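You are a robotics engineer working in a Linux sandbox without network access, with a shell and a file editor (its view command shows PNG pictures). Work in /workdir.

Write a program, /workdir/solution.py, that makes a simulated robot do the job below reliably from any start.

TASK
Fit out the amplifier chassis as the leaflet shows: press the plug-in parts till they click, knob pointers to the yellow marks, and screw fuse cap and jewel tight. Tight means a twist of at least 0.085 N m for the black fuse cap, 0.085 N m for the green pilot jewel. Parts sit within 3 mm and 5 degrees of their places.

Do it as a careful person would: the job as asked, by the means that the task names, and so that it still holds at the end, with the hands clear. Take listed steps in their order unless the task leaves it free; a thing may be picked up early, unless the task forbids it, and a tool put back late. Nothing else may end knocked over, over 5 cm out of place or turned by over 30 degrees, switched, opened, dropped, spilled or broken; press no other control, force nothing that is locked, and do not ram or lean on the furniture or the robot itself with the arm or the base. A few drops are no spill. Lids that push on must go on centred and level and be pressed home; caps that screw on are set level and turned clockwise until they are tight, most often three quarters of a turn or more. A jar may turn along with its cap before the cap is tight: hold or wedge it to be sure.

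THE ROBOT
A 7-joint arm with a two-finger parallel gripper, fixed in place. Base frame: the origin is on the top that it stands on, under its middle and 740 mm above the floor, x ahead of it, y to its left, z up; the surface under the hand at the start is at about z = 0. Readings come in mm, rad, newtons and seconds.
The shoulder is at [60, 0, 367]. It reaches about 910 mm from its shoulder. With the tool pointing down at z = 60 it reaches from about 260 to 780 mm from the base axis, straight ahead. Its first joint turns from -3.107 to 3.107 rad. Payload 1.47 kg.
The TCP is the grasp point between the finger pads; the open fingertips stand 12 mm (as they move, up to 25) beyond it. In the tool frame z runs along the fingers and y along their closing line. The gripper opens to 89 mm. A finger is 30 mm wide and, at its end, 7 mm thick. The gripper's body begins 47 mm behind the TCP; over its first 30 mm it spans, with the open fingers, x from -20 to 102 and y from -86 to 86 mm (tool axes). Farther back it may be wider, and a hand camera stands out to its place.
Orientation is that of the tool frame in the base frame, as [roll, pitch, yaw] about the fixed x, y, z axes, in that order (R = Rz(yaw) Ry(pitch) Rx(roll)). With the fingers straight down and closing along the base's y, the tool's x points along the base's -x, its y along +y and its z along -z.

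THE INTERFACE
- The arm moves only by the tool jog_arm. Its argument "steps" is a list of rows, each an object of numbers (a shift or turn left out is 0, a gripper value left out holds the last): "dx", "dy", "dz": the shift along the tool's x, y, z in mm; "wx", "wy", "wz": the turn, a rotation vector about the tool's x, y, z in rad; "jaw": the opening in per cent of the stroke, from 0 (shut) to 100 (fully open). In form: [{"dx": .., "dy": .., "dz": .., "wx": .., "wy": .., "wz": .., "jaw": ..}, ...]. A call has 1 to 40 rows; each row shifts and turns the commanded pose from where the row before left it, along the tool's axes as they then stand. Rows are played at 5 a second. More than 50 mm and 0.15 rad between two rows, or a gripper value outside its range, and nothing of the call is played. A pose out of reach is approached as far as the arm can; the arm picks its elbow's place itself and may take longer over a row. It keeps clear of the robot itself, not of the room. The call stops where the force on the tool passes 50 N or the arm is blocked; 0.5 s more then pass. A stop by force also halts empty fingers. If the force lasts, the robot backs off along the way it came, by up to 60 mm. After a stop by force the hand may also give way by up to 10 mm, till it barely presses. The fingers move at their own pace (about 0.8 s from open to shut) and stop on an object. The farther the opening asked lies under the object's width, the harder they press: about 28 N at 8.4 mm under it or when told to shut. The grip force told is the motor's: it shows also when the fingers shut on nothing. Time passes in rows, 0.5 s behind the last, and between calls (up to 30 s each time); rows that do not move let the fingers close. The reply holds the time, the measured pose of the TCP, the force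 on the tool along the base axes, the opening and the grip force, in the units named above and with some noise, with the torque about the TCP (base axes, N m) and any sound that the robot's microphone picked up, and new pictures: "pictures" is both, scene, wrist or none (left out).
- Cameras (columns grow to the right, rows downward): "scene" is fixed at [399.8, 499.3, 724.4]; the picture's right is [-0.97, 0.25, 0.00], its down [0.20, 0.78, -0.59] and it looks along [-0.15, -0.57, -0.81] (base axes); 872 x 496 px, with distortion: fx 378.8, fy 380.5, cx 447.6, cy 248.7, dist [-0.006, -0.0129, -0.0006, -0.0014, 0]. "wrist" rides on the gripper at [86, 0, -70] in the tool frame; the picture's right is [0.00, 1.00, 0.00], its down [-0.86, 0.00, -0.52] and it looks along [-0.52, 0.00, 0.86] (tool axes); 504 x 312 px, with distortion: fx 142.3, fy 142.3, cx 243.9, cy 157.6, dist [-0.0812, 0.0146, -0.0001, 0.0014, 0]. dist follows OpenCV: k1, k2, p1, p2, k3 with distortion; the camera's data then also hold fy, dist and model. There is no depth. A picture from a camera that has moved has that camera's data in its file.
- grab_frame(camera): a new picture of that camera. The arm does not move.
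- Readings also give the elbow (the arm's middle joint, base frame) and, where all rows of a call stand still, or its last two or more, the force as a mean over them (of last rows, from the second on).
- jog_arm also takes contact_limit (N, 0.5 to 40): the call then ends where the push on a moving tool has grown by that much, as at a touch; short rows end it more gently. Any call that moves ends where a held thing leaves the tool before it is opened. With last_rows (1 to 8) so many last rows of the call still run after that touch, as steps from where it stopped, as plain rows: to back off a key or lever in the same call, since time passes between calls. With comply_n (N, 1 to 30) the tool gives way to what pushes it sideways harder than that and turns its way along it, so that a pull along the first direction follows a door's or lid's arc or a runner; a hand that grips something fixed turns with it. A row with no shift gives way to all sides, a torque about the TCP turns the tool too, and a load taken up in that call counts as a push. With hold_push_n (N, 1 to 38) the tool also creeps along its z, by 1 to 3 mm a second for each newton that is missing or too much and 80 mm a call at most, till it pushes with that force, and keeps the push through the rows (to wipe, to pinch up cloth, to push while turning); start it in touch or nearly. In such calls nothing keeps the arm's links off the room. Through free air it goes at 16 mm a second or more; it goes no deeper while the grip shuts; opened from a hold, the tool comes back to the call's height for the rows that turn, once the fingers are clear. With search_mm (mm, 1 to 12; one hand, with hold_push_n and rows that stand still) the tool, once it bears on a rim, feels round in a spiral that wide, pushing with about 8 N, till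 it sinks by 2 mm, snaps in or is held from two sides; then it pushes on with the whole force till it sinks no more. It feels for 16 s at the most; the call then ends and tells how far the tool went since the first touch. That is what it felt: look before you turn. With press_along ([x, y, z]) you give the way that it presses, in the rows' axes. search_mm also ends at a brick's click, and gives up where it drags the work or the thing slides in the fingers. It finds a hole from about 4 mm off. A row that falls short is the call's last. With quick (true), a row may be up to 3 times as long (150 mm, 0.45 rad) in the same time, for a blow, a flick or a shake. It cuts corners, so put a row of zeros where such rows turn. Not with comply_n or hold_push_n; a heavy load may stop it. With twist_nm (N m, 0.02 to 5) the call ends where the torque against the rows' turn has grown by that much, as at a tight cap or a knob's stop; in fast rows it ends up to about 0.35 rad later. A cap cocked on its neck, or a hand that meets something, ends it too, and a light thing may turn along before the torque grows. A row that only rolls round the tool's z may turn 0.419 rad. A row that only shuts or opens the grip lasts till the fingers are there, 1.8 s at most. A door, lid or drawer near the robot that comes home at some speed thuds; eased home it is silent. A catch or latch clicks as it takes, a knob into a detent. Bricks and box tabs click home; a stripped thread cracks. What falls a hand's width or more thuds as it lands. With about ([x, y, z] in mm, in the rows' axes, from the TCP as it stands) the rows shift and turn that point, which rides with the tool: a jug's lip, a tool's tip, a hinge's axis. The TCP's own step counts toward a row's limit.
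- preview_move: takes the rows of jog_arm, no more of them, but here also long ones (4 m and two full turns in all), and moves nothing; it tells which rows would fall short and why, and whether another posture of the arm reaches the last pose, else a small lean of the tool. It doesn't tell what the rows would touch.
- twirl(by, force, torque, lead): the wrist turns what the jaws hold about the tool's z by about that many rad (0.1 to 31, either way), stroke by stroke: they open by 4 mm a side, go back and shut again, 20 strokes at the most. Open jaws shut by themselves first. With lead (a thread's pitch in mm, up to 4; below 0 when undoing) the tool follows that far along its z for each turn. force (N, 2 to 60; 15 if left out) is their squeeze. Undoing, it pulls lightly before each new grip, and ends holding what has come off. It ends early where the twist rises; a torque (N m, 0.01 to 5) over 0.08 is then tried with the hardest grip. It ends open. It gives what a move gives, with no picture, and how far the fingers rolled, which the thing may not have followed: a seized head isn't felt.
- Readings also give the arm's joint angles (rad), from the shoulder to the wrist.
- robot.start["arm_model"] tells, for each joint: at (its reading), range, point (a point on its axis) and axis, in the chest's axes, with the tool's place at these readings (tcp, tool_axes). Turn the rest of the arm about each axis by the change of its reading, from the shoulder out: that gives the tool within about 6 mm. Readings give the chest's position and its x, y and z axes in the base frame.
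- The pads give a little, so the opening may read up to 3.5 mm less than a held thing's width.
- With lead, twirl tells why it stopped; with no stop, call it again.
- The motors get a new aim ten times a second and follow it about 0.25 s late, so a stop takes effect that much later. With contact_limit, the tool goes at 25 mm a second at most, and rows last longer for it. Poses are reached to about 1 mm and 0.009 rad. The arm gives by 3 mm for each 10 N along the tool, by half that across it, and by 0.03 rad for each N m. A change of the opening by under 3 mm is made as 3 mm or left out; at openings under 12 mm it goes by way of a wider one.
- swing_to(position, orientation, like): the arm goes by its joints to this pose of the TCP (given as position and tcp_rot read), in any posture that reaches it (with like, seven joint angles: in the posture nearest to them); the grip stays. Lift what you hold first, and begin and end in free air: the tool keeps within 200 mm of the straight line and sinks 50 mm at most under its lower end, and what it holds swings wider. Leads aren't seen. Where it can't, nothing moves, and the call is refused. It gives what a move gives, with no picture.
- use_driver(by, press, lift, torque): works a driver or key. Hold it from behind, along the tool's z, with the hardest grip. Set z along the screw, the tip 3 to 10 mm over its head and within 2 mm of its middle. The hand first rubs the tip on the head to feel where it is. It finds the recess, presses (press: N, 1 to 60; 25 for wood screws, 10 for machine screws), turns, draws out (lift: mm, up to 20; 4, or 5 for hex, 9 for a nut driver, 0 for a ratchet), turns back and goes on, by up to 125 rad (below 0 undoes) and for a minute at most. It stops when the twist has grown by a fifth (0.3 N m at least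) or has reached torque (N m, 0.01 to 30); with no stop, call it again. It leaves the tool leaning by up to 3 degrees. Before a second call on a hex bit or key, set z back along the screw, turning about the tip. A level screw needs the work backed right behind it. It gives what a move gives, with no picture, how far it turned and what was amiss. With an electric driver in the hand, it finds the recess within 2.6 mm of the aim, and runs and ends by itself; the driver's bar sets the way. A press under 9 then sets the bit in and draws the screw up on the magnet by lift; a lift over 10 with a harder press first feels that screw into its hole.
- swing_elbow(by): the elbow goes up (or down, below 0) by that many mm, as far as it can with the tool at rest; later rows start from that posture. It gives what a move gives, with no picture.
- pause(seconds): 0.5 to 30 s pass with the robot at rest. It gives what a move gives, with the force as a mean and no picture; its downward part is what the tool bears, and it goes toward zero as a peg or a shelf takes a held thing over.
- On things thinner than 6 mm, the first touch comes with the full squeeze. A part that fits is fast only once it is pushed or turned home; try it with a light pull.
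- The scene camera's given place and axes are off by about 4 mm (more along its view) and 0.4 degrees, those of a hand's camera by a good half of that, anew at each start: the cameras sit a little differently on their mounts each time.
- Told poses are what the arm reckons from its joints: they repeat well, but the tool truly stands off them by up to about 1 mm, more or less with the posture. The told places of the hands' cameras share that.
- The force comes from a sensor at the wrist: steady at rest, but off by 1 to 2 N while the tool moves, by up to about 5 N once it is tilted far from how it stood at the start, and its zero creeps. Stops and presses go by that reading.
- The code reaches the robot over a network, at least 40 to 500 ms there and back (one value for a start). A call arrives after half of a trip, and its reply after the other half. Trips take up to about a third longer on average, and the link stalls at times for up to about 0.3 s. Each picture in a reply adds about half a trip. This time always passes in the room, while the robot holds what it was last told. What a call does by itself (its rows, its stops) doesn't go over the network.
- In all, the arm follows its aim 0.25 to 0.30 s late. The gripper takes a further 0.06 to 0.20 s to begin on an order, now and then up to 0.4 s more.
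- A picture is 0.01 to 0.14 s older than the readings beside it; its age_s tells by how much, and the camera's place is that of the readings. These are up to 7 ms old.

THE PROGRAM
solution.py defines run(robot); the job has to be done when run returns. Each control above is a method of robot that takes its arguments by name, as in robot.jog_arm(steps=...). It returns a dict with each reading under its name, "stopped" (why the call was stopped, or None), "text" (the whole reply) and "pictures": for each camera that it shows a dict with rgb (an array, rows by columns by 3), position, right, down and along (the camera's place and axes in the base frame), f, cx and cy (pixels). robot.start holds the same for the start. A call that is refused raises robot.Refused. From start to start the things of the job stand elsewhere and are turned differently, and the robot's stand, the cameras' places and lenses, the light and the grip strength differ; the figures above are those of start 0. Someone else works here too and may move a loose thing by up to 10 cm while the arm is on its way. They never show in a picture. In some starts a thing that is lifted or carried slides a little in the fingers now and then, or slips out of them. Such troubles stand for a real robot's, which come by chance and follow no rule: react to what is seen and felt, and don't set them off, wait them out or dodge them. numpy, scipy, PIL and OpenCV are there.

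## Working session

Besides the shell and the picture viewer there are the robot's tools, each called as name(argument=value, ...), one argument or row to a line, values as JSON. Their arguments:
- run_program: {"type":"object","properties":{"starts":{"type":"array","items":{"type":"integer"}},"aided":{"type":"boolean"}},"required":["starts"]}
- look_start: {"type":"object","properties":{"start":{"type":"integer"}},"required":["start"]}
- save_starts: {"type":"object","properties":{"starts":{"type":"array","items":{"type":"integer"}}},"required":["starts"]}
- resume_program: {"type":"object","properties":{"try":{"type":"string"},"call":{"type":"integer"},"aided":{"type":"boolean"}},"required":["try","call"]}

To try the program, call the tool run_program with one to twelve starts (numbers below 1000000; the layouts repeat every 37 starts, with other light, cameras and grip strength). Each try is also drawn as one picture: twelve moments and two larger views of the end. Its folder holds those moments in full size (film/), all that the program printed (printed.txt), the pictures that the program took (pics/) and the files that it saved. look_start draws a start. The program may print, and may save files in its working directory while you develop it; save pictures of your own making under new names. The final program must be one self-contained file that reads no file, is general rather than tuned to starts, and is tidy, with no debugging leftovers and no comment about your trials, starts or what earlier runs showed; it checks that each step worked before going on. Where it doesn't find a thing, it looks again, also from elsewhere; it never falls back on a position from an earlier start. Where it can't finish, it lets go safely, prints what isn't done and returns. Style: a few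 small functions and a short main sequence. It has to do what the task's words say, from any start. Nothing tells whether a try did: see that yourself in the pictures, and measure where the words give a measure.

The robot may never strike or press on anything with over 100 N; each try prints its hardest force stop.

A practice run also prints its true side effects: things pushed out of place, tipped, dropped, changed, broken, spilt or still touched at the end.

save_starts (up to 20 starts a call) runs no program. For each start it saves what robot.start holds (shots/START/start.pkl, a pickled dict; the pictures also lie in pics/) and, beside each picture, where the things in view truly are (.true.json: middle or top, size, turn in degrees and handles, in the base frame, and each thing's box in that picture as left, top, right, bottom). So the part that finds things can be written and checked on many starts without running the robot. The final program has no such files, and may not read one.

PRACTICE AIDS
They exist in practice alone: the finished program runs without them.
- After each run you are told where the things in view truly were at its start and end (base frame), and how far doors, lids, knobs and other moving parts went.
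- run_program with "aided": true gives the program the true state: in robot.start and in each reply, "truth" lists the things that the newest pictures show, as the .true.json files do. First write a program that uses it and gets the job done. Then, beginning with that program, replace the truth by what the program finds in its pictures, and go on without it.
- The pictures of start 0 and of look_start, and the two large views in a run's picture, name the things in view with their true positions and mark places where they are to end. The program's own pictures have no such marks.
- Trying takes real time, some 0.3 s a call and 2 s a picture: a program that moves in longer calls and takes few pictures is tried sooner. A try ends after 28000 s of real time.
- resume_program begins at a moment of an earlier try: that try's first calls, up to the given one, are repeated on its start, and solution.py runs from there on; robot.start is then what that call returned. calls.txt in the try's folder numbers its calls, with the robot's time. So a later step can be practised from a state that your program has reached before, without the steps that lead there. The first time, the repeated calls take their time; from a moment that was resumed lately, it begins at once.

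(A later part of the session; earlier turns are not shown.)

run_program(
  starts=[37,38,39,40,41,42,43,44,45,46,47,48],
  aided=true,
)

```text
start 37: the program ran to its end; ended at 188 s after 133 calls; force stops 0; side effects: none; picture: runs/023_start37/film.png
truly, at the start (base frame, mm): amplifier chassis middle [365.0, 27.0, 51.0], turned -136.0 degrees; blue filter capacitor middle [212.0, -226.0, 49.0], turned -74.0 degrees; blue filter capacitor middle [137.0, -250.0, 49.0], turned 139.0 degrees; black-based output valve middle [289.0, -251.0, 53.0], turned -135.0 degrees; black-based output valve middle [249.0, -291.0, 53.0], turned -135.0 degrees; brown-based rectifier valve middle [113.0, -371.0, 18.0], turned 167.0 degrees; preamp valve middle [833.0, 123.0, 11.0], turned -180.0 degrees; screening can middle [786.0, 172.0, 14.0], turned -55.0 degrees; preamp valve middle [642.0, 192.0, 41.0], turned -135.0 degrees; screening can middle [667.0, 164.0, 32.0], turned 175.0 degrees; preamp valve middle [602.0, 152.0, 41.0], turned -135.0 degrees; screening can middle [651.0, 89.0, 32.0], turned -162.0 degrees; cream pointer knob middle [639.0, 276.0, 28.0], turned -100.0 degrees; cream pointer knob middle [543.0, 174.0, 28.0], turned 95.0 degrees; cream pointer knob middle [556.0, 401.0, 10.0], turned -133.0 degrees; cream pointer knob middle [516.0, 308.0, 12.0], turned 41.0 degrees
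truly, at the end (base frame, mm): amplifier chassis middle [365.0, 27.0, 51.0], turned -136.0 degrees; blue filter capacitor middle [212.0, -226.0, 49.0], turned -74.0 degrees; blue filter capacitor middle [137.0, -250.0, 49.0], turned 139.0 degrees; black-based output valve middle [289.0, -251.0, 53.0], turned -135.0 degrees; black-based output valve middle [249.0, -291.0, 53.0], turned -135.0 degrees; brown-based rectifier valve middle [113.0, -371.0, 18.0], turned 167.0 degrees; preamp valve middle [833.0, 123.0, 11.0], turned -180.0 degrees; screening can middle [786.0, 172.0, 14.0], turned -55.0 degrees; preamp valve middle [642.0, 192.0, 41.0], turned -135.0 degrees; screening can middle [667.0, 164.0, 32.0], turned 175.0 degrees; preamp valve middle [602.0, 152.0, 41.0], turned -135.0 degrees; screening can middle [651.0, 89.0, 32.0], turned -162.0 degrees; cream pointer knob middle [639.0, 276.0, 28.0], turned -100.0 degrees; cream pointer knob middle [543.0, 174.0, 28.0], turned 95.0 degrees; cream pointer knob middle [556.0, 401.0, 10.0], turned -133.0 degrees; cream pointer knob middle [516.0, 308.0, 12.0], turned 41.0 degrees
[-2.  2.  1.] 79 28 46 7

start 38: the program ran to its end; ended at 207 s after 111 calls; force stops 0; side effects: none; picture: runs/023_start38/film.png
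truly, at the start (base frame, mm): amplifier chassis middle [258.0, 82.0, 51.0], turned -93.0 degrees; blue filter capacitor middle [318.0, -173.0, 49.0], turned -90.0 degrees; blue filter capacitor middle [399.0, -357.0, 31.0], turned -90.0 degrees; white cartridge fuse middle [197.0, -173.0, 21.0], turned -90.0 degrees; black-based output valve middle [382.0, -173.0, 53.0], turned -90.0 degrees; black-based output valve middle [382.0, -230.0, 53.0], turned -90.0 degrees; brown-based rectifier valve middle [297.0, -400.0, 18.0], turned -113.0 degrees; preamp valve middle [464.0, 467.0, 10.0], turned 57.0 degrees; screening can middle [440.0, 422.0, 14.0], turned 167.0 degrees; preamp valve middle [318.0, 390.0, 41.0], turned -90.0 degrees; screening can middle [382.0, 390.0, 50.0], turned -90.0 degrees; preamp valve middle [318.0, 333.0, 41.0], turned -90.0 degrees; screening can middle [382.0, 333.0, 50.0], turned -90.0 degrees; cream pointer knob middle [257.0, 447.0, 28.0], turned -55.0 degrees; cream pointer knob middle [276.0, 310.0, 28.0], turned -82.0 degrees; cream pointer knob middle [130.0, 374.0, 10.0], turned 134.0 degrees
truly, at the end (base frame, mm): amplifier chassis middle [258.0, 82.0, 51.0], turned -93.0 degrees; blue filter capacitor middle [318.0, -173.0, 49.0], turned -90.0 degrees; blue filter capacitor middle [399.0, -357.0, 31.0], turned -90.0 degrees; white cartridge fuse middle [197.0, -173.0, 21.0], turned -90.0 degrees; black-based output valve middle [382.0, -173.0, 53.0], turned -90.0 degrees; black-based output valve middle [382.0, -230.0, 53.0], turned -90.0 degrees; brown-based rectifier valve middle [297.0, -400.0, 18.0], turned -113.0 degrees; preamp valve middle [464.0, 467.0, 10.0], turned 57.0 degrees; screening can middle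 [440.0, 422.0, 14.0], turned 167.0 degrees; preamp valve middle [318.0, 390.0, 41.0], turned -90.0 degrees; screening can middle [382.0, 390.0, 50.0], turned -90.0 degrees; preamp valve middle [318.0, 333.0, 41.0], turned -90.0 degrees; screening can middle [382.0, 333.0, 50.0], turned -90.0 degrees; cream pointer knob middle [257.0, 447.0, 28.0], turned -55.0 degrees; cream pointer knob middle [276.0, 310.0, 28.0], turned -82.0 degrees; cream pointer knob middle [130.0, 374.0, 10.0], turned 134.0 degrees
chassis3 no view 0
[4. 0. 1.] 64 20 37 7

start 39: the program ran to its end; ended at 225 s after 134 calls; force stops 0; side effects: none; picture: runs/023_start39/film.png
truly, at the start (base frame, mm): amplifier chassis middle [318.0, -64.0, 51.0], turned -135.0 degrees; blue filter capacitor middle [189.0, -261.0, 49.0], turned 54.0 degrees; blue filter capacitor middle [95.0, -461.0, 31.0], turned 17.0 degrees; white cartridge fuse middle [88.0, -191.0, 21.0], turned -135.0 degrees; black-based output valve middle [218.0, -322.0, 53.0], turned -135.0 degrees; black-based output valve middle [178.0, -362.0, 53.0], turned -135.0 degrees; brown-based rectifier valve middle [-5.0, -405.0, 18.0], turned -24.0 degrees; preamp valve middle [755.0, 109.0, 11.0], turned -94.0 degrees; screening can middle [657.0, 144.0, 32.0], turned 108.0 degrees; preamp valve middle [571.0, 122.0, 41.0], turned -135.0 degrees; screening can middle [614.0, 103.0, 32.0], turned 94.0 degrees; screening can middle [553.0, 5.0, 28.0], turned -151.0 degrees; cream pointer knob middle [569.0, 205.0, 28.0], turned -100.0 degrees; cream pointer knob middle [488.0, 124.0, 28.0], turned -155.0 degrees; cream pointer knob middle [499.0, 231.0, 28.0], turned -29.0 degrees; cream pointer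 knob middle [399.0, 206.0, 10.0], turned -25.0 degrees
truly, at the end (base frame, mm): amplifier chassis middle [318.0, -64.0, 51.0], turned -135.0 degrees; blue filter capacitor middle [189.0, -261.0, 49.0], turned 54.0 degrees; blue filter capacitor middle [95.0, -461.0, 31.0], turned 17.0 degrees; white cartridge fuse middle [88.0, -191.0, 21.0], turned -135.0 degrees; black-based output valve middle [218.0, -322.0, 53.0], turned -135.0 degrees; black-based output valve middle [178.0, -362.0, 53.0], turned -135.0 degrees; brown-based rectifier valve middle [-5.0, -405.0, 18.0], turned -24.0 degrees; preamp valve middle [755.0, 109.0, 11.0], turned -94.0 degrees; screening can middle [657.0, 144.0, 32.0], turned 108.0 degrees; preamp valve middle [571.0, 122.0, 41.0], turned -135.0 degrees; screening can middle [614.0, 103.0, 32.0], turned 94.0 degrees; preamp valve middle [496.0, 52.0, 11.0], turned 133.0 degrees; screening can middle [553.0, 5.0, 28.0], turned -151.0 degrees; cream pointer knob middle [569.0, 205.0, 28.0], turned -100.0 degrees; cream pointer knob middle [488.0, 124.0, 28.0], turned -155.0 degrees; cream pointer knob middle [499.0, 231.0, 28.0], turned -29.0 degrees
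chassis3 no view 0
[ 3. -4.  0.] 63 27 44 7

start 40: the program ran to its end; ended at 205 s after 128 calls; force stops 0; side effects: none; picture: runs/023_start40/film.png
truly, at the start (base frame, mm): amplifier chassis middle [346.0, -110.0, 51.0], turned -133.0 degrees; blue filter capacitor middle [174.0, -263.0, 49.0], turned -97.0 degrees; blue filter capacitor middle [78.0, -451.0, 31.0], turned -57.0 degrees; black-based output valve middle [218.0, -322.0, 53.0], turned -135.0 degrees; black-based output valve middle [178.0, -362.0, 53.0], turned -135.0 degrees; brown-based rectifier valve middle [138.0, -402.0, 56.0], turned -135.0 degrees; preamp valve middle [612.0, 162.0, 41.0], turned -135.0 degrees; screening can middle [675.0, 174.0, 14.0], turned 65.0 degrees; preamp valve middle [571.0, 122.0, 41.0], turned -135.0 degrees; screening can middle [601.0, 88.0, 32.0], turned 6.0 degrees; preamp valve middle [531.0, 81.0, 41.0], turned -135.0 degrees; screening can middle [576.0, 36.0, 50.0], turned -135.0 degrees; cream pointer knob middle [569.0, 205.0, 28.0], turned -100.0 degrees; cream pointer knob middle [488.0, 124.0, 28.0], turned -155.0 degrees; cream pointer knob middle [530.0, 309.0, 10.0], turned 97.0 degrees; cream pointer knob middle [397.0, 240.0, 10.0], turned -10.0 degrees
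truly, at the end (base frame, mm): amplifier chassis middle [346.0, -110.0, 51.0], turned -133.0 degrees; blue filter capacitor middle [174.0, -263.0, 49.0], turned -97.0 degrees; blue filter capacitor middle [78.0, -451.0, 31.0], turned -57.0 degrees; black-based output valve middle [218.0, -322.0, 53.0], turned -135.0 degrees; black-based output valve middle [178.0, -362.0, 53.0], turned -135.0 degrees; brown-based rectifier valve middle [138.0, -402.0, 56.0], turned -135.0 degrees; preamp valve middle [612.0, 162.0, 41.0], turned -135.0 degrees; screening can middle [675.0, 174.0, 14.0], turned 65.0 degrees; preamp valve middle [571.0, 122.0, 41.0], turned -135.0 degrees; screening can middle [601.0, 88.0, 32.0], turned 6.0 degrees; preamp valve middle [531.0, 81.0, 41.0], turned -135.0 degrees; screening can middle [576.0, 36.0, 50.0], turned -135.0 degrees; cream pointer knob middle [569.0, 205.0, 28.0], turned -100.0 degrees; cream pointer knob middle [488.0, 124.0, 28.0], turned -155.0 degrees; cream pointer knob middle [530.0, 309.0, 10.0], turned 97.0 degrees; cream pointer knob middle [397.0, 240.0, 10.0], turned -10.0 degrees
[-0.  2.  0.] 86 24 42 7

start 41: the program ran to its end; ended at 189 s after 117 calls; force stops 0; side effects: none; picture: runs/023_start41/film.png
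truly, at the start (base frame, mm): amplifier chassis middle [270.0, 280.0, 51.0], turned -90.0 degrees; blue filter capacitor middle [325.0, 39.0, 49.0], turned 28.0 degrees; blue filter capacitor middle [384.0, -170.0, 31.0], turned -90.0 degrees; white cartridge fuse middle [197.0, 27.0, 21.0], turned -90.0 degrees; black-based output valve middle [413.0, 103.0, 16.0], turned -78.0 degrees; black-based output valve middle [382.0, -30.0, 53.0], turned -90.0 degrees; brown-based rectifier valve middle [382.0, -87.0, 56.0], turned -90.0 degrees; preamp valve middle [431.0, 585.0, 11.0], turned 90.0 degrees; screening can middle [431.0, 716.0, 14.0], turned 11.0 degrees; preamp valve middle [331.0, 487.0, 11.0], turned -16.0 degrees; screening can middle [382.0, 590.0, 50.0], turned -90.0 degrees; preamp valve middle [318.0, 533.0, 41.0], turned -90.0 degrees; screening can middle [382.0, 533.0, 50.0], turned -90.0 degrees; cream pointer knob middle [257.0, 647.0, 28.0], turned -55.0 degrees; cream pointer knob middle [225.0, 508.0, 28.0], turned -161.0 degrees; cream pointer knob middle [142.0, 645.0, 10.0], turned -121.0 degrees
truly, at the end (base frame, mm): amplifier chassis middle [270.0, 280.0, 51.0], turned -90.0 degrees; blue filter capacitor middle [325.0, 39.0, 49.0], turned 28.0 degrees; blue filter capacitor middle [384.0, -170.0, 31.0], turned -90.0 degrees; white cartridge fuse middle [197.0, 27.0, 21.0], turned -90.0 degrees; black-based output valve middle [413.0, 103.0, 16.0], turned -78.0 degrees; black-based output valve middle [382.0, -30.0, 53.0], turned -90.0 degrees; brown-based rectifier valve middle [382.0, -87.0, 56.0], turned -90.0 degrees; preamp valve middle [431.0, 585.0, 11.0], turned 90.0 degrees; screening can middle [431.0, 716.0,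 14.0], turned 11.0 degrees; preamp valve middle [331.0, 487.0, 11.0], turned -16.0 degrees; screening can middle [382.0, 590.0, 50.0], turned -90.0 degrees; preamp valve middle [318.0, 533.0, 41.0], turned -90.0 degrees; screening can middle [382.0, 533.0, 50.0], turned -90.0 degrees; cream pointer knob middle [257.0, 647.0, 28.0], turned -55.0 degrees; cream pointer knob middle [225.0, 508.0, 28.0], turned -161.0 degrees; cream pointer knob middle [142.0, 645.0, 10.0], turned -121.0 degrees
[-1.  2.  0.] 86 22 40 7

start 42: the program ran to its end; ended at 189 s after 127 calls; force stops 0; side effects: none; picture: runs/023_start42/film.png
truly, at the start (base frame, mm): amplifier chassis middle [270.0, 180.0, 51.0], turned -90.0 degrees; blue filter capacitor middle [332.0, -125.0, 49.0], turned 143.0 degrees; blue filter capacitor middle [251.0, -200.0, 49.0], turned 61.0 degrees; white cartridge fuse middle [197.0, -73.0, 21.0], turned -90.0 degrees; black-based output valve middle [413.0, 1.0, 16.0], turned -67.0 degrees; black-based output valve middle [382.0, -130.0, 53.0], turned -90.0 degrees; brown-based rectifier valve middle [398.0, -243.0, 18.0], turned -121.0 degrees; preamp valve middle [454.0, 506.0, 11.0], turned -147.0 degrees; screening can middle [449.0, 610.0, 14.0], turned 41.0 degrees; preamp valve middle [318.0, 490.0, 41.0], turned -90.0 degrees; screening can middle [382.0, 490.0, 50.0], turned -90.0 degrees; preamp valve middle [348.0, 390.0, 11.0], turned -12.0 degrees; screening can middle [403.0, 408.0, 32.0], turned 73.0 degrees; cream pointer knob middle [257.0, 547.0, 28.0], turned -55.0 degrees; cream pointer knob middle [244.0, 422.0, 28.0], turned 104.0 degrees; cream pointer knob middle [115.0, 550.0, 12.0], turned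 -10.0 degrees
truly, at the end (base frame, mm): amplifier chassis middle [270.0, 180.0, 51.0], turned -90.0 degrees; blue filter capacitor middle [332.0, -125.0, 49.0], turned 143.0 degrees; blue filter capacitor middle [251.0, -200.0, 49.0], turned 61.0 degrees; white cartridge fuse middle [197.0, -73.0, 21.0], turned -90.0 degrees; black-based output valve middle [413.0, 1.0, 16.0], turned -67.0 degrees; black-based output valve middle [382.0, -130.0, 53.0], turned -90.0 degrees; brown-based rectifier valve middle [398.0, -243.0, 18.0], turned -121.0 degrees; preamp valve middle [454.0, 506.0, 11.0], turned -147.0 degrees; screening can middle [449.0, 610.0, 14.0], turned 41.0 degrees; preamp valve middle [318.0, 490.0, 41.0], turned -90.0 degrees; screening can middle [382.0, 490.0, 50.0], turned -90.0 degrees; preamp valve middle [348.0, 390.0, 11.0], turned -12.0 degrees; screening can middle [403.0, 408.0, 32.0], turned 73.0 degrees; cream pointer knob middle [257.0, 547.0, 28.0], turned -55.0 degrees; cream pointer knob middle [244.0, 422.0, 28.0], turned 104.0 degrees; cream pointer knob middle [115.0, 550.0, 12.0], turned -10.0 degrees
[-0. -4.  0.] 80 26 44 6

start 43: the program ran to its end; ended at 219 s after 128 calls; force stops 0; side effects: none; picture: runs/023_start43/film.png
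truly, at the start (base frame, mm): amplifier chassis middle [312.0, 175.0, 51.0], turned -87.0 degrees; blue filter capacitor middle [308.0, -56.0, 49.0], turned -33.0 degrees; blue filter capacitor middle [240.0, -281.0, 31.0], turned 150.0 degrees; white cartridge fuse middle [197.0, -73.0, 21.0], turned -90.0 degrees; black-based output valve middle [382.0, -73.0, 53.0], turned -90.0 degrees; black-based output valve middle [382.0, -130.0, 53.0], turned -90.0 degrees; brown-based rectifier valve middle [320.0, -272.0, 18.0], turned -113.0 degrees; preamp valve middle [449.0, 465.0, 11.0], turned 29.0 degrees; screening can middle [476.0, 641.0, 14.0], turned 26.0 degrees; preamp valve middle [318.0, 490.0, 41.0], turned -90.0 degrees; screening can middle [382.0, 490.0, 50.0], turned -90.0 degrees; preamp valve middle [318.0, 433.0, 41.0], turned -90.0 degrees; screening can middle [382.0, 433.0, 50.0], turned -90.0 degrees; cream pointer knob middle [257.0, 547.0, 28.0], turned -55.0 degrees; cream pointer knob middle [215.0, 489.0, 28.0], turned -47.0 degrees; cream pointer knob middle [125.0, 554.0, 10.0], turned -72.0 degrees
truly, at the end (base frame, mm): amplifier chassis middle [312.0, 175.0, 51.0], turned -87.0 degrees; black-based output valve middle [382.0, -73.0, 53.0], turned -90.0 degrees; black-based output valve middle [382.0, -130.0, 53.0], turned -90.0 degrees; preamp valve middle [449.0, 465.0, 11.0], turned 29.0 degrees; screening can middle [476.0, 641.0, 14.0], turned 26.0 degrees; preamp valve middle [318.0, 490.0, 41.0], turned -90.0 degrees; screening can middle [382.0, 490.0, 50.0], turned -90.0 degrees; preamp valve middle [318.0, 433.0, 41.0], turned -90.0 degrees; screening can middle [382.0, 433.0, 50.0], turned -90.0 degrees; cream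 pointer knob middle [257.0, 547.0, 28.0], turned -55.0 degrees; cream pointer knob middle [215.0, 489.0, 28.0], turned -47.0 degrees; cream pointer knob middle [125.0, 554.0, 10.0], turned -72.0 degrees; cream pointer knob middle [126.0, 464.0, 10.0], turned 153.0 degrees; small valve block middle [290.0, 490.0, 9.0], turned -90.0 degrees
[ 0.  0. -1.] 82 24 42 7

start 44: the program ran to its end; ended at 218 s after 124 calls; force stops 0; side effects: none; picture: runs/023_start44/film.png
truly, at the start (base frame, mm): amplifier chassis middle [270.0, 280.0, 51.0], turned -90.0 degrees; blue filter capacitor middle [396.0, 35.0, 49.0], turned 96.0 degrees; blue filter capacitor middle [327.0, -134.0, 31.0], turned 169.0 degrees; white cartridge fuse middle [197.0, 27.0, 21.0], turned -90.0 degrees; black-based output valve middle [413.0, 89.0, 16.0], turned 128.0 degrees; black-based output valve middle [382.0, -30.0, 53.0], turned -90.0 degrees; brown-based rectifier valve middle [395.0, -196.0, 18.0], turned -121.0 degrees; preamp valve middle [329.0, 726.0, 11.0], turned 150.0 degrees; screening can middle [389.0, 733.0, 14.0], turned -65.0 degrees; preamp valve middle [318.0, 590.0, 41.0], turned -90.0 degrees; screening can middle [382.0, 590.0, 50.0], turned -90.0 degrees; preamp valve middle [318.0, 533.0, 41.0], turned -90.0 degrees; screening can middle [382.0, 533.0, 50.0], turned -90.0 degrees; cream pointer knob middle [257.0, 647.0, 28.0], turned -55.0 degrees; cream pointer knob middle [257.0, 533.0, 28.0], turned -110.0 degrees; cream pointer knob middle [139.0, 637.0, 10.0], turned -7.0 degrees
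truly, at the end (base frame, mm): amplifier chassis middle [270.0, 280.0, 51.0], turned -90.0 degrees; blue filter capacitor middle [396.0, 35.0, 49.0], turned 96.0 degrees; blue filter capacitor middle [327.0, -134.0, 31.0], turned 169.0 degrees; white cartridge fuse middle [197.0, 27.0, 21.0], turned -90.0 degrees; black-based output valve middle [413.0, 89.0, 16.0], turned 128.0 degrees; black-based output valve middle [382.0, -30.0, 53.0], turned -90.0 degrees; brown-based rectifier valve middle [395.0, -196.0, 18.0], turned -121.0 degrees; preamp valve middle [329.0, 726.0, 11.0], turned 150.0 degrees; screening can middle [389.0, 733.0, 14.0], turned -65.0 degrees; preamp valve middle [318.0, 590.0, 41.0], turned -90.0 degrees; screening can middle [382.0, 590.0, 50.0], turned -90.0 degrees; preamp valve middle [318.0, 533.0, 41.0], turned -90.0 degrees; screening can middle [382.0, 533.0, 50.0], turned -90.0 degrees; cream pointer knob middle [257.0, 647.0, 28.0], turned -55.0 degrees; cream pointer knob middle [257.0, 533.0, 28.0], turned -110.0 degrees; cream pointer knob middle [139.0, 637.0, 10.0], turned -7.0 degrees
[15. -9. -8.] 88 23 41 7

start 45: the program ran to its end; ended at 229 s after 122 calls; force stops 0; side effects: none; picture: runs/023_start45/film.png
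truly, at the start (base frame, mm): amplifier chassis middle [292.0, 72.0, 51.0], turned -95.0 degrees; blue filter capacitor middle [314.0, -221.0, 49.0], turned 134.0 degrees; blue filter capacitor middle [257.0, -362.0, 31.0], turned 42.0 degrees; white cartridge fuse middle [197.0, -173.0, 21.0], turned -90.0 degrees; black-based output valve middle [382.0, -173.0, 53.0], turned -90.0 degrees; black-based output valve middle [382.0, -230.0, 53.0], turned -90.0 degrees; brown-based rectifier valve middle [393.0, -353.0, 18.0], turned -103.0 degrees; preamp valve middle [342.0, 494.0, 11.0], turned -12.0 degrees; screening can middle [464.0, 395.0, 14.0], turned -31.0 degrees; preamp valve middle [318.0, 390.0, 41.0], turned -90.0 degrees; screening can middle [382.0, 390.0, 50.0], turned -90.0 degrees; preamp valve middle [318.0, 333.0, 41.0], turned -90.0 degrees; screening can middle [382.0, 333.0, 50.0], turned -90.0 degrees; cream pointer knob middle [257.0, 447.0, 28.0], turned -55.0 degrees; cream pointer knob middle [253.0, 309.0, 28.0], turned -73.0 degrees; cream pointer knob middle [115.0, 404.0, 10.0], turned 175.0 degrees
truly, at the end (base frame, mm): amplifier chassis middle [292.0, 72.0, 51.0], turned -95.0 degrees; blue filter capacitor middle [314.0, -221.0, 49.0], turned 134.0 degrees; blue filter capacitor middle [257.0, -362.0, 31.0], turned 42.0 degrees; black-based output valve middle [382.0, -173.0, 53.0], turned -90.0 degrees; black-based output valve middle [382.0, -230.0, 53.0], turned -90.0 degrees; brown-based rectifier valve middle [393.0, -353.0, 18.0], turned -103.0 degrees; preamp valve middle [342.0, 494.0, 11.0], turned -12.0 degrees; screening can middle [464.0, 395.0, 14.0], turned -31.0 degrees; preamp valve middle [318.0, 390.0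, 41.0], turned -90.0 degrees; screening can middle [382.0, 390.0, 50.0], turned -90.0 degrees; preamp valve middle [318.0, 333.0, 41.0], turned -90.0 degrees; screening can middle [382.0, 333.0, 50.0], turned -90.0 degrees; cream pointer knob middle [257.0, 447.0, 28.0], turned -55.0 degrees; cream pointer knob middle [253.0, 309.0, 28.0], turned -73.0 degrees; cream pointer knob middle [115.0, 404.0, 10.0], turned 175.0 degrees; cream pointer knob middle [126.0, 352.0, 12.0], turned 8.0 degrees
[-1. -2.  0.] 81 24 42 11

start 46: the program ran to its end; ended at 191 s after 135 calls; force stops 0; side effects: none; picture: runs/023_start46/film.png
truly, at the start (base frame, mm): amplifier chassis middle [270.0, 180.0, 51.0], turned -90.0 degrees; blue filter capacitor middle [335.0, -149.0, 49.0], turned 90.0 degrees; blue filter capacitor middle [388.0, -258.0, 31.0], turned -41.0 degrees; black-based output valve middle [382.0, -73.0, 53.0], turned -90.0 degrees; black-based output valve middle [382.0, -130.0, 53.0], turned -90.0 degrees; brown-based rectifier valve middle [285.0, -278.0, 18.0], turned -95.0 degrees; preamp valve middle [413.0, 612.0, 11.0], turned 31.0 degrees; screening can middle [465.0, 542.0, 14.0], turned 0.0 degrees; preamp valve middle [318.0, 490.0, 41.0], turned -90.0 degrees; screening can middle [334.0, 386.0, 14.0], turned -90.0 degrees; preamp valve middle [400.0, 379.0, 11.0], turned -140.0 degrees; screening can middle [391.0, 449.0, 32.0], turned -163.0 degrees; cream pointer knob middle [257.0, 547.0, 28.0], turned -55.0 degrees; cream pointer knob middle [171.0, 412.0, 28.0], turned 97.0 degrees; cream pointer knob middle [115.0, 566.0, 10.0], turned -13.0 degrees; cream pointer knob middle [132.0, 505.0, 10.0], turned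 -43.0 degrees
truly, at the end (base frame, mm): amplifier chassis middle [270.0, 180.0, 51.0], turned -90.0 degrees; blue filter capacitor middle [335.0, -149.0, 49.0], turned 90.0 degrees; blue filter capacitor middle [388.0, -258.0, 31.0], turned -41.0 degrees; black-based output valve middle [382.0, -73.0, 53.0], turned -90.0 degrees; black-based output valve middle [382.0, -130.0, 53.0], turned -90.0 degrees; brown-based rectifier valve middle [285.0, -278.0, 18.0], turned -95.0 degrees; preamp valve middle [413.0, 612.0, 11.0], turned 31.0 degrees; screening can middle [465.0, 542.0, 14.0], turned 0.0 degrees; preamp valve middle [318.0, 490.0, 41.0], turned -90.0 degrees; screening can middle [334.0, 386.0, 14.0], turned -90.0 degrees; preamp valve middle [400.0, 379.0, 11.0], turned -140.0 degrees; screening can middle [391.0, 449.0, 32.0], turned -163.0 degrees; cream pointer knob middle [257.0, 547.0, 28.0], turned -55.0 degrees; cream pointer knob middle [171.0, 412.0, 28.0], turned 97.0 degrees; cream pointer knob middle [115.0, 566.0, 10.0], turned -13.0 degrees; cream pointer knob middle [132.0, 505.0, 10.0], turned -43.0 degrees
[2. 2. 0.] 75 28 46 6

start 47: the program ran to its end; ended at 200 s after 138 calls; force stops 0; side effects: none; picture: runs/023_start47/film.png
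truly, at the start (base frame, mm): amplifier chassis middle [245.0, 175.0, 51.0], turned -95.0 degrees; blue filter capacitor middle [307.0, -126.0, 49.0], turned 53.0 degrees; blue filter capacitor middle [409.0, -252.0, 31.0], turned 121.0 degrees; black-based output valve middle [382.0, -73.0, 53.0], turned -90.0 degrees; black-based output valve middle [382.0, -130.0, 53.0], turned -90.0 degrees; brown-based rectifier valve middle [272.0, -298.0, 18.0], turned -19.0 degrees; preamp valve middle [443.0, 605.0, 11.0], turned 31.0 degrees; screening can middle [385.0, 631.0, 14.0], turned 32.0 degrees; preamp valve middle [318.0, 490.0, 41.0], turned -90.0 degrees; screening can middle [382.0, 490.0, 50.0], turned -90.0 degrees; preamp valve middle [318.0, 433.0, 41.0], turned -90.0 degrees; screening can middle [422.0, 391.0, 14.0], turned -48.0 degrees; cream pointer knob middle [257.0, 547.0, 28.0], turned -55.0 degrees; cream pointer knob middle [177.0, 408.0, 28.0], turned -30.0 degrees; cream pointer knob middle [101.0, 444.0, 10.0], turned -49.0 degrees; cream pointer knob middle [215.0, 629.0, 12.0], turned -92.0 degrees
truly, at the end (base frame, mm): amplifier chassis middle [245.0, 175.0, 51.0], turned -95.0 degrees; blue filter capacitor middle [307.0, -126.0, 49.0], turned 53.0 degrees; brown-based rectifier valve middle [272.0, -298.0, 18.0], turned -19.0 degrees; preamp valve middle [443.0, 605.0, 11.0], turned 31.0 degrees; screening can middle [385.0, 631.0, 14.0], turned 32.0 degrees; preamp valve middle [318.0, 490.0, 41.0], turned -90.0 degrees; screening can middle [382.0, 490.0, 50.0], turned -90.0 degrees; preamp valve middle [318.0, 433.0, 41.0], turned -90.0 degrees; screening can middle [422.0, 391.0, 14.0], turned -48.0 degrees; cream pointer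 knob middle [257.0, 547.0, 28.0], turned -55.0 degrees; cream pointer knob middle [177.0, 408.0, 28.0], turned -30.0 degrees; cream pointer knob middle [101.0, 444.0, 10.0], turned -49.0 degrees; cream pointer knob middle [215.0, 629.0, 12.0], turned -92.0 degrees; red link plug middle [257.0, -73.0, 24.0], turned -90.0 degrees; black fuse cap middle [352.0, -250.0, 11.0], turned -110.0 degrees; green pilot jewel middle [197.0, -187.0, 33.0], turned -90.0 degrees
[-2. -4.  0.] 77 28 46 7

start 48: the program ran to its end; ended at 193 s after 126 calls; force stops 0; side effects: none; picture: runs/023_start48/film.png
truly, at the start (base frame, mm): amplifier chassis middle [270.0, 230.0, 51.0], turned -90.0 degrees; blue filter capacitor middle [336.0, -48.0, 49.0], turned 167.0 degrees; blue filter capacitor middle [354.0, -236.0, 31.0], turned -14.0 degrees; black-based output valve middle [382.0, -23.0, 53.0], turned -90.0 degrees; black-based output valve middle [382.0, -80.0, 53.0], turned -90.0 degrees; brown-based rectifier valve middle [257.0, -238.0, 18.0], turned -164.0 degrees; preamp valve middle [431.0, 575.0, 11.0], turned -97.0 degrees; screening can middle [419.0, 671.0, 14.0], turned 61.0 degrees; preamp valve middle [318.0, 540.0, 41.0], turned -90.0 degrees; screening can middle [392.0, 462.0, 32.0], turned 76.0 degrees; preamp valve middle [318.0, 483.0, 41.0], turned -90.0 degrees; screening can middle [405.0, 403.0, 14.0], turned -31.0 degrees; cream pointer knob middle [257.0, 597.0, 28.0], turned -55.0 degrees; cream pointer knob middle [256.0, 457.0, 28.0], turned -80.0 degrees; cream pointer knob middle [153.0, 514.0, 12.0], turned 86.0 degrees; cream pointer knob middle [153.0, 641.0, 10.0], turned 83.0 degrees
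truly, at the end (base frame, mm): amplifier chassis middle [270.0, 230.0, 51.0], turned -90.0 degrees; blue filter capacitor middle [336.0, -48.0, 49.0], turned 167.0 degrees; brown-based rectifier valve middle [257.0, -238.0, 18.0], turned -164.0 degrees; preamp valve middle [318.0, 540.0, 41.0], turned -90.0 degrees; screening can middle [392.0, 462.0, 32.0], turned 76.0 degrees; preamp valve middle [318.0, 483.0, 41.0], turned -90.0 degrees; screening can middle [405.0, 403.0, 14.0], turned -31.0 degrees; cream pointer knob middle [257.0, 597.0, 28.0], turned -55.0 degrees; cream pointer knob middle [256.0, 457.0, 28.0], turned -80.0 degrees; cream pointer knob middle [153.0, 514.0, 12.0], turned 86.0 degrees; cream pointer knob middle [153.0, 641.0, 10.0], turned 83.0 degrees; red link plug middle [257.0, -23.0, 24.0], turned -90.0 degrees; black fuse cap middle [337.0, -187.0, 11.0], turned -168.0 degrees; green pilot jewel middle [197.0, -137.0, 33.0], turned -90.0 degrees; small valve block middle [290.0, 540.0, 9.0], turned -90.0 degrees; napkin middle [582.0, 612.0, 18.0], its own corners [[606.0, 721.0, 1.0], [562.0, 639.0, 2.0], [546.0, 480.0, 1.0], [634.0, 589.0, 1.0]], 26% lying open
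[ 23.  -9. -12.] 86 26 44 6
```

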